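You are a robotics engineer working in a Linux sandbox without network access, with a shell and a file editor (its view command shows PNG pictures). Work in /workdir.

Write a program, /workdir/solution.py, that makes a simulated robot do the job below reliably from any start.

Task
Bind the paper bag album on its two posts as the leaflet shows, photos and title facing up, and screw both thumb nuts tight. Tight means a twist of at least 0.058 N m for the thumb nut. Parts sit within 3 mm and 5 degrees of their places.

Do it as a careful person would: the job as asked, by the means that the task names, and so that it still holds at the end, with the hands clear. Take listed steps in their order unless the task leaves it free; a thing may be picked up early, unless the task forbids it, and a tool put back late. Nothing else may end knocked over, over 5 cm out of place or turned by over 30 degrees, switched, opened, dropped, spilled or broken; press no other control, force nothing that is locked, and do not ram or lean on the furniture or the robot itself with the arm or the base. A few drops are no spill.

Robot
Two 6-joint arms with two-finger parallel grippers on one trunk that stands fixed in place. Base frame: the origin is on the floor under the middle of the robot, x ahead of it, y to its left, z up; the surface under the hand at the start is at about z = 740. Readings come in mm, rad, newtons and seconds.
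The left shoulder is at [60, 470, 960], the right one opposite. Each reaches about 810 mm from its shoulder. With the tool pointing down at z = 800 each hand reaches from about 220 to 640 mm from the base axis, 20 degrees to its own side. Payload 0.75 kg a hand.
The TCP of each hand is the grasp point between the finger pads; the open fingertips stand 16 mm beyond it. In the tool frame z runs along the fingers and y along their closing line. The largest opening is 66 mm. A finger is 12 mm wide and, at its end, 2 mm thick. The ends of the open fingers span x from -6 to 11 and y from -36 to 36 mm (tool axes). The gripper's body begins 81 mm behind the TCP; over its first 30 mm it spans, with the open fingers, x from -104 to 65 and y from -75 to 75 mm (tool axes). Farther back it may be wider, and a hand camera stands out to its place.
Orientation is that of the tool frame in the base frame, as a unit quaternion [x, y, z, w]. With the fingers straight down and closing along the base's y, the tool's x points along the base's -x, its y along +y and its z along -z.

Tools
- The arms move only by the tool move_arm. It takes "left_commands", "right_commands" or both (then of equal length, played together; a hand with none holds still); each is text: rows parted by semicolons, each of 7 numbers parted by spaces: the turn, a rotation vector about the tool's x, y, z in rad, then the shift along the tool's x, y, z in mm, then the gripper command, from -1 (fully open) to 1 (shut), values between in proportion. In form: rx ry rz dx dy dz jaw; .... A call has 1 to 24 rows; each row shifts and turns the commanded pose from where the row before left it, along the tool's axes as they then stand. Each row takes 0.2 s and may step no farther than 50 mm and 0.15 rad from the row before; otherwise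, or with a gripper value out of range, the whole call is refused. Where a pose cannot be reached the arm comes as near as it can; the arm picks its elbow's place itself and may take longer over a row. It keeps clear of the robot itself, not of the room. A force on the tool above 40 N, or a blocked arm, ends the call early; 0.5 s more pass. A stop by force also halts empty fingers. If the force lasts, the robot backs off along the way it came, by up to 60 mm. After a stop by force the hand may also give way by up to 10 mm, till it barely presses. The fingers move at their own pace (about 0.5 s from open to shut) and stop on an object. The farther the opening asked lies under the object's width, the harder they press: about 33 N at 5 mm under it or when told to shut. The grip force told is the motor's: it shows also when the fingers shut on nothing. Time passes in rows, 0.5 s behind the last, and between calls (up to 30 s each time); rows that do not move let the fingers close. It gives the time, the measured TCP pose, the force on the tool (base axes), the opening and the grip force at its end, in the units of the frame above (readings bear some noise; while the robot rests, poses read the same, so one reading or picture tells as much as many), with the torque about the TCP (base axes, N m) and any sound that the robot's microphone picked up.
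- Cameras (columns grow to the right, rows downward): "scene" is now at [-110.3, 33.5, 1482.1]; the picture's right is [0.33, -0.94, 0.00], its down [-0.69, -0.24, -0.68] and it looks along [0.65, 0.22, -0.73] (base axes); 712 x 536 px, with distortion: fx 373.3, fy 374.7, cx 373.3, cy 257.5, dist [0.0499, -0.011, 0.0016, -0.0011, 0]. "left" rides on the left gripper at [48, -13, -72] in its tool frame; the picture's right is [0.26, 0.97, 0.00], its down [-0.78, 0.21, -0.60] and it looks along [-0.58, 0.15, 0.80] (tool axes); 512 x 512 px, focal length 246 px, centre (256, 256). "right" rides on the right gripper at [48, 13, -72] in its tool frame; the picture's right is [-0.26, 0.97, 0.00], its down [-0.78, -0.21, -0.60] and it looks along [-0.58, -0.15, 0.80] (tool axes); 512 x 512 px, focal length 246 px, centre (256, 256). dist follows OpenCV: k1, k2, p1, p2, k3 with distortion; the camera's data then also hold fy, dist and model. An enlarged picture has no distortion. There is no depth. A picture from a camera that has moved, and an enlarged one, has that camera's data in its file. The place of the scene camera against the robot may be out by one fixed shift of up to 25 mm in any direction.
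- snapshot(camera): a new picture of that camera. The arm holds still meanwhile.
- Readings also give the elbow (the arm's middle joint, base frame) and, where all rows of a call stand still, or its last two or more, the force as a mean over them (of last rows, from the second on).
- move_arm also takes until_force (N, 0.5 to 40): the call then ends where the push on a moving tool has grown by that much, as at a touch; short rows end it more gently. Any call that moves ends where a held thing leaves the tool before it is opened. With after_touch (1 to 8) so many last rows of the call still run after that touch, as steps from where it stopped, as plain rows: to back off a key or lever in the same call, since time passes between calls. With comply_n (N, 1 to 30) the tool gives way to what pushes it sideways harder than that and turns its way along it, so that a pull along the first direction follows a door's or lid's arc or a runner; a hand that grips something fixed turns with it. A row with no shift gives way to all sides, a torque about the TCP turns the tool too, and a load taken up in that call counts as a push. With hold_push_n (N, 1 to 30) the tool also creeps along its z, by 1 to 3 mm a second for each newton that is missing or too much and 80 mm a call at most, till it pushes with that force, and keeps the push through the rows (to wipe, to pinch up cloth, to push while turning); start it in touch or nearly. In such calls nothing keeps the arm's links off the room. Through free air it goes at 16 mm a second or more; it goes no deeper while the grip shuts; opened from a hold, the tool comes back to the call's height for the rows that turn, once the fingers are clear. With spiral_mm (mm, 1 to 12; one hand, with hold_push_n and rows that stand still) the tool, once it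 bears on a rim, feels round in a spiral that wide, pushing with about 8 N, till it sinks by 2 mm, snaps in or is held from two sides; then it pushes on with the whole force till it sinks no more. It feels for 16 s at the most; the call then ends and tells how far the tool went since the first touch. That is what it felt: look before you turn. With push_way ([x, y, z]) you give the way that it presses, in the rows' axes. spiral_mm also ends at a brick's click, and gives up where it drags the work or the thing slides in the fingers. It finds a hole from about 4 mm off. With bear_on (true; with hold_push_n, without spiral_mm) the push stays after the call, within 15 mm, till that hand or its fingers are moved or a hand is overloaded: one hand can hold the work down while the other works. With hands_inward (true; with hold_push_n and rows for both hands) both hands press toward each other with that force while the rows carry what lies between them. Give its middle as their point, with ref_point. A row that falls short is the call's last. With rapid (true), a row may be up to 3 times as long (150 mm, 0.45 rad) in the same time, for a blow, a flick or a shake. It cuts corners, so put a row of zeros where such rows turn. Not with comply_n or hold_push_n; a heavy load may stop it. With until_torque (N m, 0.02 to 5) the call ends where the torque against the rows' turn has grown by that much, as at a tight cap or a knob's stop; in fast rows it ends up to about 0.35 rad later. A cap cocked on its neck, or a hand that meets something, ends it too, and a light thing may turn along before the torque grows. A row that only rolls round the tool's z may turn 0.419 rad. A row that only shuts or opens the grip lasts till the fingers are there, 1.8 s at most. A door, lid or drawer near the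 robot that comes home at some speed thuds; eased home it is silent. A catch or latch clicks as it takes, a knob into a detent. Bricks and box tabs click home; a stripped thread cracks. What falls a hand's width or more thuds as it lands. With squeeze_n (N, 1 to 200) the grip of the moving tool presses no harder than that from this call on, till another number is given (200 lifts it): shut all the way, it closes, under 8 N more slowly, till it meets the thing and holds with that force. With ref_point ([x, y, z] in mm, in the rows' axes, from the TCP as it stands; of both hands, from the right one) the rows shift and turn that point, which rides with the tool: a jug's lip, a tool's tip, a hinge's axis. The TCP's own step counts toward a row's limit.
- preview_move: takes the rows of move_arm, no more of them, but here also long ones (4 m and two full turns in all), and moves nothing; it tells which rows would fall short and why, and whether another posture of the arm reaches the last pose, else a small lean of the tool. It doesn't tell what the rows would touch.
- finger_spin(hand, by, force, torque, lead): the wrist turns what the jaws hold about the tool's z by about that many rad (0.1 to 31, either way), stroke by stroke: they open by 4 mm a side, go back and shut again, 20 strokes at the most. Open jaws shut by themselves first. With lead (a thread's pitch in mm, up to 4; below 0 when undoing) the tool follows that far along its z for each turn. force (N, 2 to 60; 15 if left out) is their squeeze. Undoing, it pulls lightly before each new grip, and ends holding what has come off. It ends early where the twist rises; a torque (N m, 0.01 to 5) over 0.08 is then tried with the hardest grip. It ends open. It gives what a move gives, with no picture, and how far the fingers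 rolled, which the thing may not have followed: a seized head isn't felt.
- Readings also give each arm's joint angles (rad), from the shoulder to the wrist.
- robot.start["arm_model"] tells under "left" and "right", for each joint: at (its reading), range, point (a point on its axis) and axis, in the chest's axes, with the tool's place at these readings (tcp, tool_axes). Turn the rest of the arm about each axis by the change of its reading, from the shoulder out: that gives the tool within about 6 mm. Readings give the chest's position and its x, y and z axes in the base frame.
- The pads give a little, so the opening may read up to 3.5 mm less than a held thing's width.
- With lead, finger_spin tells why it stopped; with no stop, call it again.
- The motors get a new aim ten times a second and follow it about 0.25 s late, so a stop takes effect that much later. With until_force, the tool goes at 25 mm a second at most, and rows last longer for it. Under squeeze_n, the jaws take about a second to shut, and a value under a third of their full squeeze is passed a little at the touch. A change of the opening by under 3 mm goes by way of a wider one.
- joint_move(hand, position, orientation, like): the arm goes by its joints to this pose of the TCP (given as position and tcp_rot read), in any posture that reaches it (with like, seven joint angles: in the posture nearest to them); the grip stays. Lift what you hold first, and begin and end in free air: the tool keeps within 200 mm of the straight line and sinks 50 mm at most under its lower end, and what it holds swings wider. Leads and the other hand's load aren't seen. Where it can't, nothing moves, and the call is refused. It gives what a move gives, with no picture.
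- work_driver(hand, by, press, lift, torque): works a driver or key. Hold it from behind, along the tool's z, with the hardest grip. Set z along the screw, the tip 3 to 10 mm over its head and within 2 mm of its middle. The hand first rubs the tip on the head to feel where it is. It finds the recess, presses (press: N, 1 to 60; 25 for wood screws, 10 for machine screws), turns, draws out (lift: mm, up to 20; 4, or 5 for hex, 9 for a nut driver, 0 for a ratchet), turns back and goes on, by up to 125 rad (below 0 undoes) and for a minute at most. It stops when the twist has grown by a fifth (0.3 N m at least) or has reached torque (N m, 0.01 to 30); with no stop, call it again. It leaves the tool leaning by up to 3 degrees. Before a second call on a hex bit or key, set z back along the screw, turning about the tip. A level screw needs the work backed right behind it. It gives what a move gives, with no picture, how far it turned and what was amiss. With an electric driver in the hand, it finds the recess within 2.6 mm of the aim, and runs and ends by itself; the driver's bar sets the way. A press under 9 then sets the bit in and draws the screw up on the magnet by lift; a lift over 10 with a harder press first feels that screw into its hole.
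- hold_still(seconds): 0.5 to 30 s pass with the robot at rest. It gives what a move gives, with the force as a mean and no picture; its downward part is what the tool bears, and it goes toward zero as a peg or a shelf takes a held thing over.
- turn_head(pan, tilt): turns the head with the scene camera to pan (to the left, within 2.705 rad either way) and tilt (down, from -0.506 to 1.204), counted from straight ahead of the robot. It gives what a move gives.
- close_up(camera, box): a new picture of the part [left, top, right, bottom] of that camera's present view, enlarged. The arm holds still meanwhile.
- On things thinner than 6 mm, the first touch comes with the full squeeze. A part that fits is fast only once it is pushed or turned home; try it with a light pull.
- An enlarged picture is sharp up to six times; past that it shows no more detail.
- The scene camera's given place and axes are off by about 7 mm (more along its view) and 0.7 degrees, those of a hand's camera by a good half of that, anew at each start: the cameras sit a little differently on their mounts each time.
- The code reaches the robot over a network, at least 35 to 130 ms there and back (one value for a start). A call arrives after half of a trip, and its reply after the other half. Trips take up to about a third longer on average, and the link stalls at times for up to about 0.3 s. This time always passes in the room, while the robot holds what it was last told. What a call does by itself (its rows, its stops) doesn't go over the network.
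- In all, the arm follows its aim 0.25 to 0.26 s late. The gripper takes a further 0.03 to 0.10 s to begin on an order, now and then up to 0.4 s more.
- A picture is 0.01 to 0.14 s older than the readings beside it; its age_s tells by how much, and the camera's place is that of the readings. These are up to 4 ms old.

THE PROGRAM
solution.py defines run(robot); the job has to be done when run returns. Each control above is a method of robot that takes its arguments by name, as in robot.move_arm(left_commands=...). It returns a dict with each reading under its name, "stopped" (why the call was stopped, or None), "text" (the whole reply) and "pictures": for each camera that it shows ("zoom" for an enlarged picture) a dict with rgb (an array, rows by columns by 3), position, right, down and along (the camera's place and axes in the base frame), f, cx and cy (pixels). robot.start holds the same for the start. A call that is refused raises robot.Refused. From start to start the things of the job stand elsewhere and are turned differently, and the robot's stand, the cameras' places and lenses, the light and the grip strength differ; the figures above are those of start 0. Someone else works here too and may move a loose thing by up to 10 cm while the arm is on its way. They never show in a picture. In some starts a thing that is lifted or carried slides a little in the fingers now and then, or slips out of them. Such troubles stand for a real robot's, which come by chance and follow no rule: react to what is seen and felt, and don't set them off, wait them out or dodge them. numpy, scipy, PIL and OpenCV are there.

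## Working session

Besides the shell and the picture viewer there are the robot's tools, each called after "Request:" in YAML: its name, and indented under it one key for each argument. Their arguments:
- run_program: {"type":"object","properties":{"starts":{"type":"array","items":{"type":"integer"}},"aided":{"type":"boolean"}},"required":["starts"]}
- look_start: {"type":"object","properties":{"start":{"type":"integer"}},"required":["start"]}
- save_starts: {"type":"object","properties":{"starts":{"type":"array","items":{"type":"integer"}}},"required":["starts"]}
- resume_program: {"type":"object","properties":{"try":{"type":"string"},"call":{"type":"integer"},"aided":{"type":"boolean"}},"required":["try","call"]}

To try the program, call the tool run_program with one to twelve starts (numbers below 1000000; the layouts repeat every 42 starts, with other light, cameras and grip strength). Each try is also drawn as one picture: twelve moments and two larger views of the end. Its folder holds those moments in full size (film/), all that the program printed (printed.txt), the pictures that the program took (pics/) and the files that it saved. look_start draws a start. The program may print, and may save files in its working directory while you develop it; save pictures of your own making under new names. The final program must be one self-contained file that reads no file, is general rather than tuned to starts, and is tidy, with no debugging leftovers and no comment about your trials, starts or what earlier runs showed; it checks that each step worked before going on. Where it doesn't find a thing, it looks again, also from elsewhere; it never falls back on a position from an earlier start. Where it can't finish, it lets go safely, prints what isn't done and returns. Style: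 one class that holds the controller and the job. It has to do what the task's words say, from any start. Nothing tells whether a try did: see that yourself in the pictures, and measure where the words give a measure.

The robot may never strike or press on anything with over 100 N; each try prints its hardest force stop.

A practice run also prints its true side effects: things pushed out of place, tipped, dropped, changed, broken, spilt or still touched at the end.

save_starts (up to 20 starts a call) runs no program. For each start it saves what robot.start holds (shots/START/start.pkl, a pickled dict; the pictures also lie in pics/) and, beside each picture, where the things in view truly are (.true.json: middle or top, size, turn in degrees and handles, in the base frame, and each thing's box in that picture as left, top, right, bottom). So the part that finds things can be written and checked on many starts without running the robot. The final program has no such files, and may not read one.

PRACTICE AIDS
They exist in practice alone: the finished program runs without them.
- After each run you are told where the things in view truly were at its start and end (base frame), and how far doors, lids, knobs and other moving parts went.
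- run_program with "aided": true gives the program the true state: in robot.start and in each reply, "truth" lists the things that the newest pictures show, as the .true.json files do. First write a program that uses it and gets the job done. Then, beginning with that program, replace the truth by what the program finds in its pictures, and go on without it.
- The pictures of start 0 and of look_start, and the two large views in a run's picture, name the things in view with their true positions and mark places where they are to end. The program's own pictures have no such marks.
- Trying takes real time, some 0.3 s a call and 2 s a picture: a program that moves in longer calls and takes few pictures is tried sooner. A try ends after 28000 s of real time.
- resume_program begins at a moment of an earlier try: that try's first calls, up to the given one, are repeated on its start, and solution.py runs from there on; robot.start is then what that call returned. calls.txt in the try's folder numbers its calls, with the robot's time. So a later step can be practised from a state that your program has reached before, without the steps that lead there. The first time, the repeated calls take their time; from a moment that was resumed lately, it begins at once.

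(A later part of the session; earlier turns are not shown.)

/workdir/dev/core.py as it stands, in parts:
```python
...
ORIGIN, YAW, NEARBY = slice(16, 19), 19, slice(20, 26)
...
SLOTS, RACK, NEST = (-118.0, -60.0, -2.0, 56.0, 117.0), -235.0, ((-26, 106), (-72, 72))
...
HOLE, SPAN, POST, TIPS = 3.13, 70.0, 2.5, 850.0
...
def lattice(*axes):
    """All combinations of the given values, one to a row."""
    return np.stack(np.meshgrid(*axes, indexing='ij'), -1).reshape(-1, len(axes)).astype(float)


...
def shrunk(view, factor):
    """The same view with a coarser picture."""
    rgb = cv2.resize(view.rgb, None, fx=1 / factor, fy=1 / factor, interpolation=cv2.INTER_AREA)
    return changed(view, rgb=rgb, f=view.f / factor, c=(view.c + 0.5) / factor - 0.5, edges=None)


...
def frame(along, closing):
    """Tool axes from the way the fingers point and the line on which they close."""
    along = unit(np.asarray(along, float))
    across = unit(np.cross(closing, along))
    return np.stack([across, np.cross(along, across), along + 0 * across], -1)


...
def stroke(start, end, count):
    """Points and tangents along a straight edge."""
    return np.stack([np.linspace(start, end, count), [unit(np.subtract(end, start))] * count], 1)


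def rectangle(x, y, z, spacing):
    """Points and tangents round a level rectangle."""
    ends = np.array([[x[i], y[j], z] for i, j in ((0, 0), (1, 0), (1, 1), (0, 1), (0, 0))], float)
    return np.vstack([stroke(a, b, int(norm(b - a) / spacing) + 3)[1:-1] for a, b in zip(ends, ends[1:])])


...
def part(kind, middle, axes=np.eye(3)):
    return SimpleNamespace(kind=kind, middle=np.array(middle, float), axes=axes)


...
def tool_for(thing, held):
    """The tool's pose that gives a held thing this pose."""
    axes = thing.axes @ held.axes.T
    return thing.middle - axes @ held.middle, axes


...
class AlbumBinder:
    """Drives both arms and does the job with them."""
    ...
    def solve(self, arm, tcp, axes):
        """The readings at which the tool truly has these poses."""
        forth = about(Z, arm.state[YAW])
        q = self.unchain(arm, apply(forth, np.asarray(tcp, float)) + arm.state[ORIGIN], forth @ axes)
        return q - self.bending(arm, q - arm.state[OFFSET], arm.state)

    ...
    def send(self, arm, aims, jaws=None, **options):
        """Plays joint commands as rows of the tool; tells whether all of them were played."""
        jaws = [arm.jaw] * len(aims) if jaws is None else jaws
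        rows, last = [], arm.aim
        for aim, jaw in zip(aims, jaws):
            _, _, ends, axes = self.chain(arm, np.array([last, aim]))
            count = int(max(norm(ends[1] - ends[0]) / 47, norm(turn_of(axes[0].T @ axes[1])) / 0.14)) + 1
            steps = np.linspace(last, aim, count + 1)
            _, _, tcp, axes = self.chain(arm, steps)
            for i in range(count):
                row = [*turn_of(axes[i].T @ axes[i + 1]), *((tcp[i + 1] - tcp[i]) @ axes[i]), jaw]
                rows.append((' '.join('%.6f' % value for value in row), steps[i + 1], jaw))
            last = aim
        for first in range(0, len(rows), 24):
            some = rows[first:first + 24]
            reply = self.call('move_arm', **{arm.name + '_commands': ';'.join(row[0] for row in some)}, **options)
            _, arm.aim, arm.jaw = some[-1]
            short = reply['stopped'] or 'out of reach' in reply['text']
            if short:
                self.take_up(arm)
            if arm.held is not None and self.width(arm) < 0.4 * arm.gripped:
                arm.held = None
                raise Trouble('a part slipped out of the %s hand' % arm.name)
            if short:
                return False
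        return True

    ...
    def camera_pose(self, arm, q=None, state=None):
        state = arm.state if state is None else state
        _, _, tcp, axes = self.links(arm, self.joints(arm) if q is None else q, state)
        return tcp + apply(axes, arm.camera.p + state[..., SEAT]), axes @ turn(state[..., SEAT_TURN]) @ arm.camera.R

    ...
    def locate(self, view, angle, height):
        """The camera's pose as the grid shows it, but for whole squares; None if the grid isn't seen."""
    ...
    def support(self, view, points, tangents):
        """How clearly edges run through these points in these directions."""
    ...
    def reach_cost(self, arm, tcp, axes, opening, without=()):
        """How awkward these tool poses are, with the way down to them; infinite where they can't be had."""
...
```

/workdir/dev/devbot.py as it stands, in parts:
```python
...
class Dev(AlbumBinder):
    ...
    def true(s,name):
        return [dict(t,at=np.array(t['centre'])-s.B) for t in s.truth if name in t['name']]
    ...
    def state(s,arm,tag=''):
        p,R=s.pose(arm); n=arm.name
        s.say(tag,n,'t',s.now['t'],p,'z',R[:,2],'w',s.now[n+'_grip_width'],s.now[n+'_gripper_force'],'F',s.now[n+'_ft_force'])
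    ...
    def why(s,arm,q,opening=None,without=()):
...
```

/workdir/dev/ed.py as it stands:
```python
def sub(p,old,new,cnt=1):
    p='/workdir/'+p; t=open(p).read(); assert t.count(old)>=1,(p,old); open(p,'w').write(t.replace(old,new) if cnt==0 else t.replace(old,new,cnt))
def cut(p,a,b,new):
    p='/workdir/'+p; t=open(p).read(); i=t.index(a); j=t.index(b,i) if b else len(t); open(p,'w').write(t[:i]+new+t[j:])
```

Request:
run_program:
  starts: [45,58,59,69,47,64,82,62,66,51,42,75]
  aided: true

```text
start 45: the program ran to its end; ended at 236 s after 124 calls; force stops 2, the hardest at 40 N; side effects: none; picture: runs/033_start45/film.png
truly, at the start (base frame, mm): paper bag page middle [521.0, -55.0, 819.0], turned -180.0 degrees; spacer strip middle [339.0, 325.0, 760.0], turned 40.0 degrees; paper bag page middle [347.0, -55.0, 819.0], turned -180.0 degrees; spacer strip middle [370.0, 145.0, 760.0], turned -10.0 degrees; paper bag page middle [463.0, -55.0, 819.0], turned -180.0 degrees; spacer strip middle [360.0, 432.0, 760.0], turned -68.0 degrees; paper bag page middle [405.0, -55.0, 819.0], turned -180.0 degrees; spacer strip middle [461.0, 284.0, 760.0], turned 120.0 degrees; floral front cover middle [582.0, -55.0, 822.0], turned -19.0 degrees; thumb nut middle [664.0, 139.0, 747.0], turned 20.0 degrees; thumb nut middle [622.0, 293.0, 765.0], turned -141.0 degrees; post-bound back cover middle [505.0, 180.0, 826.0], turned -90.0 degrees; binding project board middle [465.0, 180.0, 774.0], turned -90.0 degrees
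truly, at the end (base frame, mm): paper bag page middle [528.0, -58.0, 793.0], turned 0.0 degrees; spacer strip middle [339.0, 325.0, 760.0], turned 40.0 degrees; paper bag page middle [347.0, -56.0, 819.0], turned 180.0 degrees; spacer strip middle [370.0, 145.0, 760.0], turned -10.0 degrees; paper bag page middle [462.0, -55.0, 819.0], turned -180.0 degrees; spacer strip middle [360.0, 432.0, 760.0], turned -68.0 degrees; paper bag page middle [404.0, -55.0, 819.0], turned -180.0 degrees; spacer strip middle [461.0, 284.0, 760.0], turned 120.0 degrees; floral front cover middle [584.0, -55.0, 822.0], turned 0.0 degrees; thumb nut middle [664.0, 139.0, 747.0], turned 20.0 degrees; thumb nut middle [622.0, 293.0, 765.0], turned -141.0 degrees; post-bound back cover middle [505.0, 180.0, 826.0], turned -90.0 degrees
Not done: the red page, spacer strip 1, the green page, spacer strip 2, the yellow page, spacer strip 3, the blue page, spacer strip 4, the front cover, the far nut, the near nut (the holes of the held sheet were not seen).

start 58: the program ran to its end; ended at 1621 s after 877 calls; force stops 0; side effects: none; picture: runs/033_start58/film.png
truly, at the start (base frame, mm): paper bag page middle [521.0, -155.0, 819.0], turned -180.0 degrees; spacer strip middle [350.0, -41.0, 760.0], turned 77.0 degrees; paper bag page middle [347.0, -155.0, 819.0], turned -180.0 degrees; spacer strip middle [416.0, 372.0, 760.0], turned 27.0 degrees; paper bag page middle [463.0, -155.0, 819.0], turned -180.0 degrees; spacer strip middle [328.0, 285.0, 760.0], turned 23.0 degrees; paper bag page middle [405.0, -155.0, 819.0], turned -180.0 degrees; spacer strip middle [413.0, 170.0, 760.0], turned -81.0 degrees; floral front cover middle [582.0, -155.0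, 822.0], turned -19.0 degrees; thumb nut middle [536.0, 199.0, 765.0], turned -84.0 degrees; post-bound back cover middle [505.0, 80.0, 826.0], turned -90.0 degrees; binding project board middle [465.0, 80.0, 774.0], turned -90.0 degrees
truly, at the end (base frame, mm): paper bag page middle [505.0, 80.0, 810.0], turned -89.0 degrees; spacer strip middle [505.0, 132.0, 836.0], turned 89.0 degrees; paper bag page middle [505.0, 80.0, 818.0], turned -90.0 degrees; spacer strip middle [505.0, 132.0, 828.0], turned -89.0 degrees; paper bag page middle [505.0, 80.0, 826.0], turned -90.0 degrees; spacer strip middle [505.0, 132.0, 820.0], turned -89.0 degrees; paper bag page middle [505.0, 80.0, 834.0], turned -91.0 degrees; spacer strip middle [504.0, 131.0, 812.0], turned -90.0 degrees; floral front cover middle [505.0, 81.0, 840.0], turned -90.0 degrees; thumb nut middle [540.0, 132.0, 848.0], turned -103.0 degrees; thumb nut middle [470.0, 132.0, 848.0], turned 51.0 degrees

start 59: the program crashed; ended at 1568 s after 840 calls; force stops 0; side effects: none; picture: runs/033_start59/film.png
truly, at the start (base frame, mm): paper bag page middle [471.0, -305.0, 819.0], turned -180.0 degrees; spacer strip middle [470.0, 95.0, 770.0], turned -90.0 degrees; paper bag page middle [297.0, -305.0, 819.0], turned -180.0 degrees; spacer strip middle [276.0, 170.0, 760.0], turned -174.0 degrees; paper bag page middle [413.0, -305.0, 819.0], turned -180.0 degrees; spacer strip middle [339.0, 60.0, 760.0], turned -72.0 degrees; paper bag page middle [355.0, -305.0, 819.0], turned -180.0 degrees; spacer strip middle [470.0, 236.0, 770.0], turned -90.0 degrees; floral front cover middle [532.0, -305.0, 822.0], turned -17.0 degrees; thumb nut middle [504.0, 19.0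, 765.0], turned 159.0 degrees; thumb nut middle [560.0, -54.0, 765.0], turned 36.0 degrees; post-bound back cover middle [455.0, -70.0, 826.0], turned -90.0 degrees; binding project board middle [415.0, -70.0, 774.0], turned -90.0 degrees
truly, at the end (base frame, mm): paper bag page middle [455.0, -70.0, 810.0], turned -90.0 degrees; spacer strip middle [456.0, -18.0, 820.0], turned -91.0 degrees; paper bag page middle [456.0, -69.0, 818.0], turned -90.0 degrees; spacer strip middle [456.0, -18.0, 828.0], turned 90.0 degrees; paper bag page middle [455.0, -69.0, 826.0], turned -91.0 degrees; spacer strip middle [456.0, -18.0, 812.0], turned -90.0 degrees; paper bag page middle [456.0, -69.0, 834.0], turned -91.0 degrees; spacer strip middle [455.0, -17.0, 836.0], turned 90.0 degrees; floral front cover middle [455.0, -69.0, 840.0], turned -90.0 degrees; thumb nut middle [421.0, -17.0, 848.0], turned -173.0 degrees; thumb nut middle [491.0, -18.0, 848.0], turned -137.0 degrees; cloth middle [624.0, 433.0, 746.0], its own corners [[486.0, 535.0, 743.0], [485.0, 328.0, 745.0], [775.0, 353.0, 741.0], [762.0, 491.0, 741.0]], 59% lying open
Traceback (most recent call last):
  File "solution.py", line 4, in run
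    b=Dev(robot); b.work(); b.scene_zoom([40,0,830],110); b.dump(); b.check('end')
                                                          ~~~~~~^^
  File "/workdir/dev/devbot.py", line 72, in dump
    if s.truth: s.say('  TRUTH',*['%s%s y%d t%d;'%(t['name'].split()[-1],t['at'].astype(int).tolist(),t['yaw'],t['tilt']) for t in s.true('') if 'board' not in t['name']])
                                                                                                      ~^^^^^^^
KeyError: 'yaw'

start 69: the program crashed; ended at 1085 s after 624 calls; force stops 11, the hardest at 46 N; side effects: none; picture: runs/033_start69/film.png
truly, at the start (base frame, mm): paper bag page middle [521.0, -155.0, 819.0], turned -180.0 degrees; spacer strip middle [441.0, 342.0, 760.0], turned 176.0 degrees; paper bag page middle [347.0, -155.0, 819.0], turned -180.0 degrees; spacer strip middle [610.0, -20.0, 760.0], turned -9.0 degrees; paper bag page middle [463.0, -155.0, 819.0], turned -180.0 degrees; spacer strip middle [518.0, 269.0, 760.0], turned 147.0 degrees; paper bag page middle [405.0, -155.0, 819.0], turned -180.0 degrees; spacer strip middle [337.0, 333.0, 760.0], turned -46.0 degrees; floral front cover middle [582.0, -155.0, 822.0], turned -22.0 degrees; thumb nut middle [344.0, 71.0, 765.0], turned 111.0 degrees; thumb nut middle [446.0, 167.0, 765.0], turned 67.0 degrees; post-bound back cover middle [505.0, 80.0, 826.0], turned -90.0 degrees; binding project board middle [465.0, 80.0, 774.0], turned -90.0 degrees
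truly, at the end (base frame, mm): paper bag page middle [499.0, 76.0, 810.0], turned -91.0 degrees; spacer strip middle [499.0, 127.0, 820.0], turned 89.0 degrees; paper bag page middle [499.0, 76.0, 818.0], turned -91.0 degrees; spacer strip middle [599.0, -24.0, 760.0], turned -14.0 degrees; paper bag page middle [497.0, 76.0, 826.0], turned -92.0 degrees; spacer strip middle [500.0, 128.0, 812.0], turned 89.0 degrees; paper bag page middle [497.0, 75.0, 834.0], turned -92.0 degrees; spacer strip middle [500.0, 128.0, 828.0], turned 89.0 degrees; floral front cover middle [571.0, -162.0, 822.0], turned -12.0 degrees; thumb nut middle [338.0, 69.0, 765.0], turned 110.0 degrees; thumb nut middle [441.0, 164.0, 765.0], turned 66.0 degrees; cloth middle [674.0, 583.0, 746.0], its own corners [[536.0, 686.0, 743.0], [535.0, 478.0, 745.0], [825.0, 503.0, 741.0], [811.0, 642.0, 741.0]], 59% lying open
Not done: spacer strip 4, the front cover, the far nut, the near nut ('yaw').
Traceback (most recent call last):
  File "solution.py", line 4, in run
    b=Dev(robot); b.work(); b.scene_zoom([40,0,830],110); b.dump(); b.check('end')
                                                          ~~~~~~^^
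  File "/workdir/dev/devbot.py", line 72, in dump
    if s.truth: s.say('  TRUTH',*['%s%s y%d t%d;'%(t['name'].split()[-1],t['at'].astype(int).tolist(),t['yaw'],t['tilt']) for t in s.true('') if 'board' not in t['name']])
                                                                                                      ~^^^^^^^
KeyError: 'yaw'

start 47: the program ran to its end; ended at 2171 s after 1151 calls; force stops 0; side effects: none; picture: runs/033_start47/film.png
truly, at the start (base frame, mm): paper bag page middle [571.0, -255.0, 819.0], turned -180.0 degrees; spacer strip middle [426.0, 288.0, 760.0], turned 76.0 degrees; paper bag page middle [397.0, -255.0, 819.0], turned -180.0 degrees; spacer strip middle [463.0, 15.0, 760.0], turned -15.0 degrees; paper bag page middle [513.0, -255.0, 819.0], turned -180.0 degrees; spacer strip middle [421.0, 106.0, 760.0], turned -95.0 degrees; paper bag page middle [455.0, -255.0, 819.0], turned -180.0 degrees; spacer strip middle [570.0, 286.0, 770.0], turned -90.0 degrees; floral front cover middle [632.0, -255.0, 822.0], turned -17.0 degrees; thumb nut middle [636.0, 336.0, 750.0], turned 10.0 degrees; thumb nut middle [649.0, 205.0, 765.0], turned 120.0 degrees; post-bound back cover middle [555.0, -20.0, 826.0], turned -90.0 degrees; binding project board middle [515.0, -20.0, 774.0], turned -90.0 degrees
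truly, at the end (base frame, mm): paper bag page middle [557.0, -21.0, 810.0], turned -90.0 degrees; spacer strip middle [556.0, 32.0, 820.0], turned -90.0 degrees; paper bag page middle [557.0, -21.0, 818.0], turned -90.0 degrees; paper bag page middle [556.0, -20.0, 826.0], turned -90.0 degrees; spacer strip middle [557.0, 31.0, 812.0], turned -90.0 degrees; paper bag page middle [555.0, -21.0, 834.0], turned -91.0 degrees; spacer strip middle [556.0, 39.0, 828.0], turned -79.0 degrees; floral front cover middle [557.0, -20.0, 840.0], turned -90.0 degrees; thumb nut middle [521.0, 31.0, 853.0], turned -3.0 degrees; thumb nut middle [591.0, 31.0, 848.0], turned 96.0 degrees; post-bound back cover middle [556.0, -21.0, 826.0], turned -90.0 degrees; binding project board middle [516.0, -20.0, 774.0], turned -90.0 degrees; album binding leaflet middle [839.0, 60.0, 873.0], turned -86.0 degrees

start 64: the program ran to its end; ended at 2002 s after 1151 calls; force stops 0; side effects: bind front is still touched; picture: runs/033_start64/film.png
truly, at the start (base frame, mm): paper bag page middle [571.0, -205.0, 819.0], turned -180.0 degrees; spacer strip middle [603.0, -96.0, 760.0], turned -101.0 degrees; paper bag page middle [397.0, -205.0, 819.0], turned -180.0 degrees; spacer strip middle [438.0, -43.0, 760.0], turned -18.0 degrees; paper bag page middle [513.0, -205.0, 819.0], turned -180.0 degrees; spacer strip middle [400.0, 323.0, 760.0], turned -80.0 degrees; paper bag page middle [455.0, -205.0, 819.0], turned -180.0 degrees; spacer strip middle [384.0, 77.0, 760.0], turned 45.0 degrees; floral front cover middle [632.0, -205.0, 822.0], turned -22.0 degrees; thumb nut middle [574.0, 424.0, 748.0], turned -175.0 degrees; thumb nut middle [474.0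, 224.0, 765.0], turned 33.0 degrees; post-bound back cover middle [555.0, 30.0, 826.0], turned -90.0 degrees; binding project board middle [515.0, 30.0, 774.0], turned -90.0 degrees
truly, at the end (base frame, mm): paper bag page middle [555.0, 28.0, 810.0], turned -91.0 degrees; paper bag page middle [556.0, 29.0, 818.0], turned -92.0 degrees; spacer strip middle [557.0, 81.0, 828.0], turned 89.0 degrees; paper bag page middle [556.0, 29.0, 826.0], turned -92.0 degrees; spacer strip middle [557.0, 80.0, 812.0], turned 89.0 degrees; paper bag page middle [557.0, 29.0, 834.0], turned -90.0 degrees; spacer strip middle [557.0, 81.0, 820.0], turned 88.0 degrees; floral front cover middle [557.0, 30.0, 839.0], turned -90.0 degrees; thumb nut middle [521.0, 81.0, 848.0], turned 154.0 degrees; thumb nut middle [591.0, 81.0, 848.0], turned 160.0 degrees; post-bound back cover middle [556.0, 29.0, 826.0], turned -90.0 degrees; binding project board middle [516.0, 29.0, 774.0], turned -90.0 degrees; album binding leaflet middle [823.0, -18.0, 873.0], turned -92.0 degrees

start 82: the program ran to its end; ended at 2106 s after 1151 calls; force stops 0; side effects: bind front is still touched; picture: runs/033_start82/film.png
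truly, at the start (base frame, mm): paper bag page middle [571.0, -305.0, 819.0], turned -180.0 degrees; spacer strip middle [437.0, 251.0, 760.0], turned 83.0 degrees; paper bag page middle [397.0, -305.0, 819.0], turned -180.0 degrees; spacer strip middle [657.0, 95.0, 760.0], turned 21.0 degrees; paper bag page middle [513.0, -305.0, 819.0], turned -180.0 degrees; spacer strip middle [570.0, 189.0, 770.0], turned -90.0 degrees; paper bag page middle [455.0, -305.0, 819.0], turned -180.0 degrees; spacer strip middle [387.0, -8.0, 760.0], turned 137.0 degrees; floral front cover middle [632.0, -305.0, 822.0], turned -19.0 degrees; thumb nut middle [327.0, -163.0, 747.0], turned -144.0 degrees; thumb nut middle [570.0, 17.0, 765.0], turned -32.0 degrees; post-bound back cover middle [555.0, -70.0, 826.0], turned -90.0 degrees; binding project board middle [515.0, -70.0, 774.0], turned -90.0 degrees
truly, at the end (base frame, mm): paper bag page middle [556.0, -69.0, 810.0], turned -90.0 degrees; paper bag page middle [556.0, -69.0, 818.0], turned -90.0 degrees; paper bag page middle [556.0, -69.0, 826.0], turned -90.0 degrees; paper bag page middle [556.0, -69.0, 834.0], turned -90.0 degrees; floral front cover middle [555.0, -68.0, 839.0], turned -90.0 degrees; thumb nut middle [521.0, -18.0, 849.0], turned -157.0 degrees; thumb nut middle [591.0, -17.0, 848.0], turned 61.0 degrees; post-bound back cover middle [556.0, -69.0, 826.0], turned -90.0 degrees; binding project board middle [516.0, -69.0, 774.0], turned -90.0 degrees; album binding leaflet middle [845.0, -95.0, 873.0], turned -102.0 degrees

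start 62: the program crashed; ended at 424 s after 294 calls; force stops 1, the hardest at 45 N; side effects: none; picture: runs/033_start62/film.png
truly, at the start (base frame, mm): paper bag page middle [521.0, -255.0, 819.0], turned -180.0 degrees; spacer strip middle [399.0, -114.0, 760.0], turned 97.0 degrees; paper bag page middle [347.0, -255.0, 819.0], turned -180.0 degrees; spacer strip middle [620.0, -61.0, 760.0], turned 3.0 degrees; paper bag page middle [463.0, -255.0, 819.0], turned -180.0 degrees; spacer strip middle [351.0, 222.0, 760.0], turned -109.0 degrees; paper bag page middle [405.0, -255.0, 819.0], turned -180.0 degrees; spacer strip middle [366.0, 303.0, 760.0], turned -108.0 degrees; floral front cover middle [582.0, -255.0, 822.0], turned -20.0 degrees; thumb nut middle [587.0, 118.0, 765.0], turned -146.0 degrees; thumb nut middle [343.0, 76.0, 765.0], turned 112.0 degrees; post-bound back cover middle [505.0, -20.0, 826.0], turned -90.0 degrees; binding project board middle [465.0, -20.0, 774.0], turned -90.0 degrees
truly, at the end (base frame, mm): paper bag page middle [571.0, -14.0, 810.0], turned -82.0 degrees; spacer strip middle [480.0, -124.0, 760.0], turned 105.0 degrees; paper bag page middle [313.0, -267.0, 744.0], turned 92.0 degrees; spacer strip middle [691.0, -38.0, 760.0], turned 12.0 degrees; paper bag page middle [566.0, -251.0, 819.0], turned -171.0 degrees; spacer strip middle [564.0, 37.0, 812.0], turned 98.0 degrees; paper bag page middle [510.0, -262.0, 819.0], turned -171.0 degrees; spacer strip middle [385.0, 283.0, 760.0], turned -98.0 degrees; floral front cover middle [686.0, -237.0, 822.0], turned 9.0 degrees; thumb nut middle [632.0, 135.0, 765.0], turned -137.0 degrees; thumb nut middle [399.0, 55.0,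 765.0], turned 121.0 degrees; cloth middle [674.0, 483.0, 746.0], its own corners [[536.0, 585.0, 743.0], [535.0, 378.0, 745.0], [825.0, 403.0, 741.0], [812.0, 541.0, 741.0]], 59% lying open
Not done: the green page, spacer strip 2, the yellow page, spacer strip 3, the blue page, spacer strip 4, the front cover, the far nut, the near nut (the holes did not go onto the posts).
Traceback (most recent call last):
  File "solution.py", line 4, in run
    b=Dev(robot); b.work(); b.scene_zoom([40,0,830],110); b.dump(); b.check('end')
                                                          ~~~~~~^^
  File "/workdir/dev/devbot.py", line 72, in dump
    if s.truth: s.say('  TRUTH',*['%s%s y%d t%d;'%(t['name'].split()[-1],t['at'].astype(int).tolist(),t['yaw'],t['tilt']) for t in s.true('') if 'board' not in t['name']])
                                                                                                      ~^^^^^^^
KeyError: 'yaw'

start 66: the program ran to its end; ended at 982 s after 553 calls; force stops 0; side effects: none; picture: runs/033_start66/film.png
truly, at the start (base frame, mm): paper bag page middle [521.0, -155.0, 819.0], turned -180.0 degrees; spacer strip middle [532.0, 348.0, 760.0], turned -7.0 degrees; paper bag page middle [347.0, -155.0, 819.0], turned -180.0 degrees; spacer strip middle [600.0, 353.0, 760.0], turned -178.0 degrees; paper bag page middle [463.0, -155.0, 819.0], turned -180.0 degrees; spacer strip middle [381.0, 199.0, 760.0], turned -61.0 degrees; paper bag page middle [405.0, -155.0, 819.0], turned -180.0 degrees; spacer strip middle [337.0, 344.0, 760.0], turned -27.0 degrees; floral front cover middle [582.0, -155.0, 822.0], turned -18.0 degrees; thumb nut middle [480.0, 191.0, 765.0], turned -1.0 degrees; post-bound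 back cover middle [505.0, 80.0, 826.0], turned -90.0 degrees; binding project board middle [465.0, 80.0, 774.0], turned -90.0 degrees
truly, at the end (base frame, mm): paper bag page middle [505.0, 80.0, 810.0], turned -90.0 degrees; spacer strip middle [504.0, 132.0, 828.0], turned -90.0 degrees; paper bag page middle [506.0, 80.0, 818.0], turned -89.0 degrees; spacer strip middle [506.0, 132.0, 836.0], turned -90.0 degrees; paper bag page middle [505.0, 80.0, 826.0], turned -90.0 degrees; spacer strip middle [504.0, 132.0, 812.0], turned -89.0 degrees; paper bag page middle [506.0, 80.0, 834.0], turned -90.0 degrees; spacer strip middle [505.0, 132.0, 820.0], turned -89.0 degrees; floral front cover middle [506.0, 81.0, 840.0], turned -90.0 degrees; thumb nut middle [540.0, 132.0, 848.0], turned -133.0 degrees
Not done: the near nut ('yaw').

start 51: the program ran to its end; ended at 1421 s after 756 calls; force stops 0; side effects: none; picture: runs/033_start51/film.png
truly, at the start (base frame, mm): paper bag page middle [571.0, -205.0, 819.0], turned -180.0 degrees; spacer strip middle [584.0, 327.0, 760.0], turned -9.0 degrees; paper bag page middle [397.0, -205.0, 819.0], turned -180.0 degrees; spacer strip middle [575.0, 178.0, 760.0], turned 30.0 degrees; paper bag page middle [513.0, -205.0, 819.0], turned -180.0 degrees; spacer strip middle [393.0, 158.0, 760.0], turned 178.0 degrees; paper bag page middle [455.0, -205.0, 819.0], turned -180.0 degrees; spacer strip middle [393.0, 332.0, 760.0], turned -150.0 degrees; floral front cover middle [632.0, -205.0, 822.0], turned -18.0 degrees; thumb nut middle [532.0, -70.0, 765.0], turned -135.0 degrees; thumb nut middle [630.0, 324.0, 765.0], turned 168.0 degrees; post-bound back cover middle [555.0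, 30.0, 826.0], turned -90.0 degrees; binding project board middle [515.0, 30.0, 774.0], turned -90.0 degrees
truly, at the end (base frame, mm): paper bag page middle [554.0, 30.0, 810.0], turned -91.0 degrees; spacer strip middle [554.0, 82.0, 836.0], turned 88.0 degrees; paper bag page middle [554.0, 30.0, 818.0], turned -91.0 degrees; spacer strip middle [555.0, 82.0, 820.0], turned 89.0 degrees; paper bag page middle [553.0, 31.0, 826.0], turned -91.0 degrees; spacer strip middle [555.0, 82.0, 812.0], turned -91.0 degrees; paper bag page middle [553.0, 30.0, 834.0], turned -92.0 degrees; spacer strip middle [555.0, 82.0, 828.0], turned 89.0 degrees; floral front cover middle [556.0, 31.0, 840.0], turned -89.0 degrees; thumb nut middle [520.0, 82.0, 848.0], turned -130.0 degrees; thumb nut middle [590.0, 82.0, 848.0], turned -170.0 degrees

start 42: the program ran to its end; ended at 209 s after 125 calls; force stops 0; side effects: none; picture: runs/033_start42/film.png
truly, at the start (base frame, mm): paper bag page middle [521.0, -55.0, 819.0], turned -180.0 degrees; spacer strip middle [541.0, 306.0, 760.0], turned -132.0 degrees; paper bag page middle [347.0, -55.0, 819.0], turned -180.0 degrees; spacer strip middle [349.0, 260.0, 760.0], turned -75.0 degrees; paper bag page middle [463.0, -55.0, 819.0], turned -180.0 degrees; spacer strip middle [400.0, 401.0, 760.0], turned -74.0 degrees; paper bag page middle [405.0, -55.0, 819.0], turned -180.0 degrees; spacer strip middle [520.0, 486.0, 770.0], turned -90.0 degrees; floral front cover middle [582.0, -55.0, 822.0], turned -22.0 degrees; thumb nut middle [527.0, 52.0, 765.0], turned -136.0 degrees; thumb nut middle [388.0, 97.0, 765.0], turned 17.0 degrees; post-bound back cover middle [505.0, 180.0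, 826.0], turned -90.0 degrees; binding project board middle [465.0, 180.0, 774.0], turned -90.0 degrees
truly, at the end (base frame, mm): paper bag page middle [520.0, -53.0, 819.0], turned -180.0 degrees; spacer strip middle [541.0, 306.0, 760.0], turned -132.0 degrees; paper bag page middle [346.0, -55.0, 819.0], turned -180.0 degrees; spacer strip middle [349.0, 260.0, 760.0], turned -75.0 degrees; paper bag page middle [463.0, -54.0, 819.0], turned -180.0 degrees; spacer strip middle [400.0, 401.0, 760.0], turned -74.0 degrees; paper bag page middle [405.0, -53.0, 819.0], turned -180.0 degrees; spacer strip middle [520.0, 486.0, 770.0], turned -90.0 degrees; floral front cover middle [582.0, -55.0, 822.0], turned -22.0 degrees; thumb nut middle [527.0, 52.0, 765.0], turned -136.0 degrees; thumb nut middle [388.0, 97.0, 765.0], turned 17.0 degrees; post-bound back cover middle [505.0, 180.0, 826.0], turned -90.0 degrees
Not done: the red page, spacer strip 1, the green page, spacer strip 2, the yellow page, spacer strip 3, the blue page, spacer strip 4, the front cover, the far nut, the near nut (the holes of the held sheet were not seen).

start 75: the program ran to its end; ended at 1535 s after 827 calls; force stops 0; side effects: none; picture: runs/033_start75/film.png
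truly, at the start (base frame, mm): paper bag page middle [571.0, -255.0, 819.0], turned -180.0 degrees; spacer strip middle [372.0, 114.0, 760.0], turned -165.0 degrees; paper bag page middle [397.0, -255.0, 819.0], turned -180.0 degrees; spacer strip middle [510.0, 88.0, 760.0], turned -115.0 degrees; paper bag page middle [513.0, -255.0, 819.0], turned -180.0 degrees; spacer strip middle [492.0, 265.0, 760.0], turned 177.0 degrees; paper bag page middle [455.0, -255.0, 819.0], turned -180.0 degrees; spacer strip middle [665.0, 232.0, 760.0], turned -3.0 degrees; floral front cover middle [632.0, -255.0, 822.0], turned -23.0 degrees; thumb nut middle [429.0, -96.0, 765.0], turned -52.0 degrees; thumb nut middle [427.0, 116.0, 765.0], turned 120.0 degrees; post-bound back cover middle [555.0, -20.0, 826.0], turned -90.0 degrees; binding project board middle [515.0, -20.0, 774.0], turned -90.0 degrees
truly, at the end (base frame, mm): paper bag page middle [556.0, -21.0, 810.0], turned -90.0 degrees; spacer strip middle [557.0, 32.0, 828.0], turned -90.0 degrees; paper bag page middle [555.0, -21.0, 818.0], turned -91.0 degrees; spacer strip middle [556.0, 32.0, 820.0], turned -90.0 degrees; paper bag page middle [555.0, -21.0, 826.0], turned -91.0 degrees; spacer strip middle [556.0, 32.0, 812.0], turned -90.0 degrees; paper bag page middle [555.0, -20.0, 834.0], turned -90.0 degrees; spacer strip middle [556.0, 32.0, 836.0], turned 90.0 degrees; floral front cover middle [556.0, -20.0, 840.0], turned -90.0 degrees; thumb nut middle [521.0, 31.0, 848.0], turned 49.0 degrees; thumb nut middle [591.0, 31.0, 848.0], turned -166.0 degrees
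```

```bash
cd /workdir
python3 - <<'E'
import sys; sys.path.insert(0,'dev')
from ed import *
sub('dev/devbot.py',"for t in s.true('') if 'board' not in t['name']])","for t in s.true('') if 'yaw' in t and 'leaflet' not in t['name']])")
E
grep -n -E 'STOP|TROUBLE|SOUND|NOT THERE|MISSED' runs/033_start62/out.txt | cut -c1-170 | head; echo; awk '$1>=100 && $1<=130' runs/033_start62/out.txt | cut -c1-170 | grep -v settle | head -30
```

```text
71:124 TROUBLE RuntimeError('the holes of the held sheet were not seen') fix_load:1394 < bind_sheet:1507
80:138 TROUBLE RuntimeError('the holes of the held sheet were not seen') fix_load:1394 < bind_sheet:1507
89:153 STOP None t: 236.5 | left_position: [519.3, 83.7, 921.9] | left_tcp_rot: [-0.416, 0.895, -0.157, -0.033] | left_ft_force: [-2.9, 2.0, 0.6] | left_ft_torque: [0.11,
90:155 STOP None t: 238.3 | left_position: [519.0, 83.8, 921.7] | left_tcp_rot: [-0.416, 0.895, -0.157, -0.033] | left_ft_force: [-2.1, 2.7, 0.6] | left_ft_torque: [0.1, 
93:158 STOP None t: 240.1 | left_position: [519.0, 83.7, 921.5] | left_tcp_rot: [-0.416, 0.895, -0.157, -0.033] | left_ft_force: [-1.4, 2.6, 0.6] | left_ft_torque: [0.04,
94:160 STOP None t: 241.6 | left_position: [519.0, 83.7, 921.4] | left_tcp_rot: [-0.416, 0.895, -0.156, -0.033] | left_ft_force: [-2.7, 1.9, 0.7] | left_ft_torque: [0.04,
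95:162 STOP None t: 243.2 | left_position: [519.1, 83.6, 921.3] | left_tcp_rot: [-0.416, 0.895, -0.156, -0.033] | left_ft_force: [-1.8, 1.7, 0.6] | left_ft_torque: [0.05,
96:164 STOP None t: 244.7 | left_position: [519.1, 83.5, 921.1] | left_tcp_rot: [-0.416, 0.895, -0.156, -0.033] | left_ft_force: [-1.7, 2.3, 0.6] | left_ft_torque: [0.08,
97:166 STOP None t: 246.2 | left_position: [519.0, 83.5, 921.0] | left_tcp_rot: [-0.416, 0.895, -0.157, -0.034] | left_ft_force: [-2.5, 0.4, 0.8] | left_ft_torque: [0.09,
98:168 STOP None t: 247.8 | left_position: [519.0, 83.4, 920.8] | left_tcp_rot: [-0.416, 0.895, -0.157, -0.034] | left_ft_force: [-2.2, 2.4, 0.9] | left_ft_torque: [0.03,

100   holes fit 0.60 moved [ 1.16  0.15 -0.14  1.15 -0.68  0.04] rel [ 1.65 -0.22  9.47  1.73 -1.52  9.39]
106   holes fit 0.59 moved [-0.53  0.06 -0.41 -0.58  0.28  1.92] rel [-0.51  0.09 -4.35 -0.46  0.1  -1.93]
108   jaws 24 -> 24.1 0.0 dt 1.0
111 look left True 10.1 [ 0.23  0.43 -0.53]
112   posts fit 0.52 [ 5.76 51.9  75.62 51.78]
112   uppermost strip
112 CHECK bind_strip4
112 STEP bind_sheet (1, 0) t 160.3 real 165
113   jaws 30 -> 29.8 0.1 dt 1.2
115 look right True 4.1 [-0.71  0.92 -0.2 ]
117   jaws 0 -> 7.0 20.9 dt 1.0
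122 look left True 0.9 [ 0.05  0.05 -0.11]
123   holes fit 0.17 moved [-0.83  7.95 -2.61 -1.09 14.07 -3.95] rel [ 0.28 -7.1  22.88  0.16 -1.08 21.57]
124   holes fit 0.27 moved [ -4.16 -19.58  13.22  -4.57 -25.8   17.13] rel [ -3.05 -34.63  38.71  -3.32 -40.95  42.65]
124 TROUBLE RuntimeError('the holes of the held sheet were not seen') fix_load:1394 < bind_sheet:1507
125   TRUTH page[41, 0, 810] y-90 t0; strip[-66, -94, 760] y97 t0; page[62, -61, 884] y-137 t5; strip[155, -41, 760] y3 t0; page[-3, -235, 819] y-180 t92; strip[41, 51, 8
130 STEP bind_sheet (1, 1) t 198.5 real 199
```

```bash
cd /workdir; for s in 42 45; do echo == $s; awk '/STEP bind_sheet/{f=1} f' runs/033_start$s/out.txt | grep -v -E 'settle|squares' | cut -c1-150 | head -14; done; grep -h 'jaws 0 -> [0-9]\.' runs/033_start*/out.txt | awk '{print $6}' | sort -n | uniq -c | awk '{printf "%s ",$2}'
```

```text
== 42
42 STEP bind_sheet (0, 0) t 57.9 real 65
44 look left True 22.7 [ 0.79 -0.11 -0.53]
45   posts fit 0.62 [ 5.65 51.24 75.58 51.36]
45   uppermost cover
46   jaws 30 -> 30.0 0.1 dt 1.2
48 look right True 19.2 [0.39 2.13 2.6 ]
50   jaws 0 -> 6.9 25.1 dt 1.0
55 look left True 13.4 [-0.37  0.23  0.02]
56   holes fit 0.00 moved [15.38 23.41 -1.53  8.41 -1.1   9.56] rel [ 45.98  -1.96  62.14  38.43 -33.51  66.68]
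57   holes fit 0.00 moved [ 3.72 35.   13.89 -3.2  13.39 34.22] rel [ 34.32   9.63  77.56  26.81 -19.03  91.33]
57 TROUBLE RuntimeError('the holes of the held sheet were not seen') fix_load:1394 < bind_sheet:1507
58   TRUTH page[66, -30, 907] y-96 t6; strip[76, 126, 760] y-132 t0; page[-118, -235, 819] y-180 t91; strip[-116, 80, 760] y-75 t0; page[-2, -235, 819
62 STEP bind_sheet (0, 1) t 94.6 real 103
64 look left True 6.3 [0.23 0.34 0.15]
== 45
41 STEP bind_sheet (0, 0) t 60.4 real 86
43 look left True 4.2 [-0.28  0.21  0.11]
44   posts fit 0.50 [ 5.65 51.83 75.65 51.82]
44   uppermost cover
45   jaws 30 -> 30.1 0.1 dt 1.2
47 look right True 1.8 [-0.1   0.14 -0.57]
49   jaws 0 -> 6.7 24.3 dt 0.9
51 TROUBLE RuntimeError('no free way for the right arm') travel:812 < bind_sheet:1505
52   TRUTH page[57, -236, 966] y24 t89; strip[-126, 145, 760] y40 t0; page[-118, -235, 819] y-180 t91; strip[-95, -35, 760] y-10 t0; page[-2, -235, 81
55 STEP bind_sheet (0, 1) t 111.1 real 133
57 look left True 4.6 [ 0.46 -0.57  0.03]
58   posts fit 0.58 [ 4.57 52.36 74.56 52.38]
58   uppermost cover
61 look left True 2.4 [-0.13  0.02 -0.01]
0.0 0.9 5.7 5.8 10.9 14.1 18.4 18.5 19.0 19.3 19.6 20.0 20.1 20.2 20.5 20.6 20.8 20.9 24.3 25.1 26.1 26.9 27.0 27.2 27.4 28.3 28.6 29.1 29.3 32.6 32.7 32.8 32.9 33.0 33.1 33.2 33.3 33.4 33.5 33.7 
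```

```bash
cd /workdir; cat > dev/ck.py <<'E'
import sys,os; sys.path.insert(0,'/workdir/dev'); os.chdir('/tmp')
from devbot import *
import glob,types
def load(run,name):
    d=glob.glob('/workdir/runs/%s'%run)[0]; b=Dev(types.SimpleNamespace(start={}),'%s/ck_%s.pkl'%(d,name)); b.say=lambda *a:print(*a); b.dir=d; return b
def log(run): return pickle.load(open('/workdir/runs/%s/log.pkl'%run,'rb'))
def view(run,n): return pickle.load(open(glob.glob('/workdir/runs/%s/v%04d*'%(run,n))[0],'rb'))
E
cat > /tmp/a.py <<'E'
import sys; sys.path.insert(0,'/workdir/dev')
from ck import *
for s in (42,45):
  b=load('033_start%d'%s,'free_nuts'); arm=b.right; slot=3
  sheet = part('sheet', [SLOTS[slot], RACK, 767], np.stack([Y, -Z, -X], 1))
  slant, side = lattice(np.radians(np.arange(45, 86, 5)), [1]).T
  axes = frame(np.outer(np.sin(slant), Y) - np.outer(np.cos(slant), Z), np.outer(side, X))
  tcp = sheet.middle + [0, -42,100] + 0 * axes[..., 2]
  grips = [part('sheet', (sheet.middle - p) @ R, R.T @ sheet.axes) for p, R in zip(tcp, axes)]
  seat = b.seat('sheet', TIPS - 4, 0.12)
  over, turned = map(np.array, zip(*[tool_for(seat, grip) for grip in grips]))
  print(s,arm.state[ORIGIN],b.reach_cost(arm, tcp, axes, 28, ['sheet%d' % slot]), b.reach_cost(arm, over, turned, 12, ['stack']), b.reach_cost(arm, over - 45 * turned[..., 2], turned, 12))
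  for i in (2,4,6):
    q=b.solve(arm,over[i],turned[i]); print(np.degrees(slant[i]),q,b.why(arm,q,12))
E
python3 /tmp/a.py | cut -c1-260
```

```text
42 [465.63 181.21   0.22] [0.   0.   0.   0.   0.   0.   0.   0.   0.11] [inf inf 4.1 inf inf inf inf inf inf] [ inf  inf 0.67 1.4  2.69 4.88  inf  inf  inf]
55.0 [ 1.13  1.12  1.03 -2.32  0.71  0.82] {'mate': -33.7}
65.0 [ 1.18  1.21  0.85 -2.03  0.84  0.56] {'mate': -1000.0}
75.0 [ 1.22  1.38  0.5  -1.79  0.98  0.27] {'mate': -1000.0}
45 [467.71 154.58  -0.54] [0.   0.   0.   0.   0.   0.   0.   0.   0.02] [ inf  inf 1.78 2.66 4.02  inf  inf  inf  inf] [ inf  inf 0.08 0.35 0.97 2.13 4.16  inf  inf]
55.0 [ 1.09  1.05  1.2  -2.4   0.77  0.95] {'mate': 28.9, 'board': 24.8, 'nest': 19.3, 'sheet0': 0.9, 'sheet1': 17.8, 'strip6': 23.3}
65.0 [ 1.14  1.12  1.06 -2.12  0.88  0.72] {'mate': 29.8, 'board': 23.2, 'nest': 18.5, 'sheet1': 23.9, 'strip6': 19.2}
75.0 [ 1.19  1.23  0.83 -1.89  1.01  0.49] {'mate': -1000.0}
```

```bash
cd /workdir; head -22 runs/033_start45/out.txt | grep -v survey | cut -c1-100; cat > /tmp/a.py <<'E'
import sys; sys.path.insert(0,'/workdir/dev')
from ck import *
L=log('033_start42')
for n,c,k,r,A in L[49:55]:
    if c=='move_arm': print(n,r['t'],np.array(r['right_joint angles'])[[0,1,3,4,5,6]],A[1][0],np.array(r['right_ft_force']),r['right_grip_width'],len(k['right_commands'].split(';')),r['text'][r['text'].find('head pan'):][30:200].replace('\n','|'))
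E
python3 /tmp/a.py | cut -c1-260
```

```text
0 STEP prepare (0,) t 0.0 real 0
7   squares True [0. 0. 0.]
14   squares False [0. 0. 0.]
14 look right False -1.0 [0. 0. 0.]
16   squares True [0. 1. 0.]
16 look right True 2.9 [ 9.  21.7  3.2]
19 look right True 2.5 [ 0.39 -1.55 -0.47]
22 look right True 4.0 [-0.06  0.24  0.81]
26   squares True [0. 0. 0.]
26 look left True 3.5 [10.86 -9.81 -1.32]
28 look left True 2.6 [-0.4   1.15  0.29]
30 look left True 4.8 [0.28 0.62 0.6 ]
30 CHECK prepare
30 STEP free_nuts (0,) t 45.0 real 49
37 look left True 2.8 [-0.53  0.21 -0.11]
38   see_nut (array([198.86, -41.59, 746.5 ]), array([ 0.,  0., -1.]), np.float32(1.5))
40 look left True 2.0 [0.31 0.23 0.01]
41   see_nut (array([156.66, 112.9 , 764.5 ]), array([0., 0., 1.]), np.float32(1.51))
41 CHECK free_nuts
41 STEP bind_sheet (0, 0) t 60.4 real 86
50 68.3 [0.52 0.77 1.16 0.61 1.   1.8 ] [0.53 0.76 1.15 0.62 0.99 1.8 ] [-9.3 -5.8  1.1] 6.9 1 
51 69.7 [0.52 0.72 1.14 0.58 1.05 1.85] [0.53 0.76 1.15 0.62 0.99 1.8 ] [ 0.2  0.9 -3.3] 6.9 4 
52 71.4 [0.53 0.67 0.86 0.51 1.33 2.04] [0.52 0.67 1.12 0.58 1.06 1.86] [-9.9 -6.2 -3.5] 6.9 6 
53 77.2 [ 0.86  0.43  1.11 -1.49  0.94  1.35] [0.53 0.66 0.86 0.51 1.33 2.05] [2.  0.6 2.3] 6.6 24 
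54 80.9 [ 0.98  0.93  1.26 -2.99  0.59  1.52] [ 0.86  0.43  1.11 -1.5   0.94  1.35] [-0.6 -1.2  5.3] 6.6 16 
```

```bash
cd /workdir; python3 - <<'E'
import pickle
s=pickle.load(open('shots/0/start.pkl','rb')); print(s['arm_model']['right']['range'])
E
cat > /tmp/a.py <<'E'
import sys; sys.path.insert(0,'/workdir/dev')
from ck import *
old=AlbumBinder.slide_camera
def fits(b,view,rack):
    edges = [rectangle(*np.outer(BOARD, [-1, 1]), MAT, 12), rectangle(*NEST, 803, 6), rectangle(*ALBUM, 807, 6)]
    edges += [rectangle((x - 4, x + 4), RAIL_ENDS, 768, 12) for x in RAILS]
    if rack&1: edges += [rectangle((x - 11, x + 11), (RACK-63,RACK+63), 777, 8) for x in SLOTS]
    if rack&2: edges += [stroke([x+d, RACK-55, 880],[x+d, RACK+55, 880],14) for x in SLOTS[:4] for d in (-3,3)]+[stroke([x+d, RACK+55, 790],[x+d, RACK+55, 880],12) for x in SLOTS[:4] for d in (-3,3)]
    edges=np.vstack(edges); sh=lattice(range(-2,3),range(-2,3),[0])*PITCH
    f=b.support(shrunk(view,2),edges[:,0]-sh[:,None],edges[:,1]).mean(1); o=np.argsort(-f)
    return tuple((sh[o[0],:2]/PITCH).round().astype(int).tolist()),round(float((f[o[0]]-f[o[1]])/(f[o[0]]-np.median(f))),2)
for d in sorted(glob.glob('/workdir/runs/033_start*')):
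    r=d.split('/')[-1]; b=load(r,'prepare'); out=[]
    for f in sorted(glob.glob(d+'/v00[0-3]?_right.pkl')+glob.glob(d+'/v00[0-3]?_left.pkl')):
        v=pickle.load(open(f,'rb')); n=int(f.split('/')[-1][1:5])
        if n>b.n: continue
        arm=getattr(b,v.arm); v.p,v.R=b.camera_pose(arm,v.q); v2=b.locate(v,.02,3)
        if v2 is None: out.append('x'); continue
        out.append(v.arm[0]+'/'.join(('%s%.2f'%('' if s==(0,0) else str(s).replace(' ',''),c)).replace('0.','.') for s,c in [fits(b,v2,k) for k in (0,1,3)]))
    print(r[9:],*out)
E
python3 /tmp/a.py | cut -c1-260
```

```text
[[-3.05433, 3.05433], [-1.81514, 1.22173], [0.0, 0.0], [0.03491, 3.10669], [-3.05433, 3.05433], [-1.8326, 2.19911], [-3.05433, 3.05433]]
42 r.04/.13/.32 r.01/.33/.44 r.21/.28/.50 r.13/.15/.32 r.10/.21/.30 l.46/.44/.43 l.08/.08/.08 l.18/.18/.18
45 r(0,-1).08/(0,-1).20/(0,-1).40 r.18/(0,-1).21/(0,-1).02 r(0,-1).29/(0,-1).34/(0,-1).41 r(0,-1).28/(0,-1).34/(0,-1).38 l.22/.22/.22 l.20/.20/.20 l.40/.40/.40
47 r.10/.20/.38 r(-1,1).00/.25/.17 r.13/.19/.41 r.13/.13/.13 r.21/.30/.34 r.41/.41/.41 r.28/.29/.29 l.26/.12/.10 l.20/.20/.20 l.25/.23/.35
51 r.13/.25/.39 r.12/.32/.12 r.13/.22/.38 r.12/.24/.42 r.16/.26/.47 r.32/.32/.32 r.24/.30/.39 l.44/.44/.44 l.13/.13/.13 l.16/.16/.16
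58 r.01/.12/.33 r(0,1).06/.18/.06 r.19/.22/.44 r.17/.19/.21 r.19/.23/.24 l.38/.37/.37 l.13/.13/.13 l(1,0).13/(1,0).13/(1,0).13
59 r.04/.15/.48 r(0,1).06/.21/.45 r.33/.39/.42 r.19/.20/.21 r(0,1).05/.05/.28 l.34/.33/.34 l.09/.09/.09 l(1,0).05/(1,0).05/(1,0).05
62 r.13/.24/.35 r(0,1).07/.20/.13 r.19/.23/.39 r.16/.16/.16 r.09/.17/.26 l.39/.34/.33 l.13/.13/.13 l.25/.23/.24
64 r.10/.20/.43 r.05/.11/.05 r.19/.21/.37 r.16/.26/.44 r.18/.26/.43 l.41/.42/.43 l.27/.27/.27 l(1,-2).01/(1,-2).01/(1,-2).01
66 r.16/.26/.34 r.02/.02/(-2,0).03 r.15/.24/.40 r.07/.21/.40 r.07/.18/.34 r.23/.24/.24 r.18/.28/.34 l.44/.36/.36 l.21/.21/.21 l.21/.21/.21
69 r.16/.28/.42 r.10/.31/.12 r.01/.05/.22 r.26/.35/.47 r(0,1).01/.17/.40 r.16/.16/.18 l.31/.31/.31 l(0,-1).03/(0,-1).03/(0,-1).03 l(1,0).08/(1,0).08/(1,0).08
75 r.14/.24/.41 r.11/.26/.09 r.16/.21/.38 r.28/.28/.28 r(0,1).02/(0,1).09/.09 r.38/.36/.38 l.36/.28/.29 l.27/.33/.43 l.10/.13/.09
82 r.14/.27/.40 r(-1,1).03/(-1,0).11/(-2,0).02 r.12/.17/.36 r.21/.21/.21 r.22/.27/.33 r.36/.36/.36 l.27/.27/.27 l.02/.02/.02 l.15/.15/.15
```

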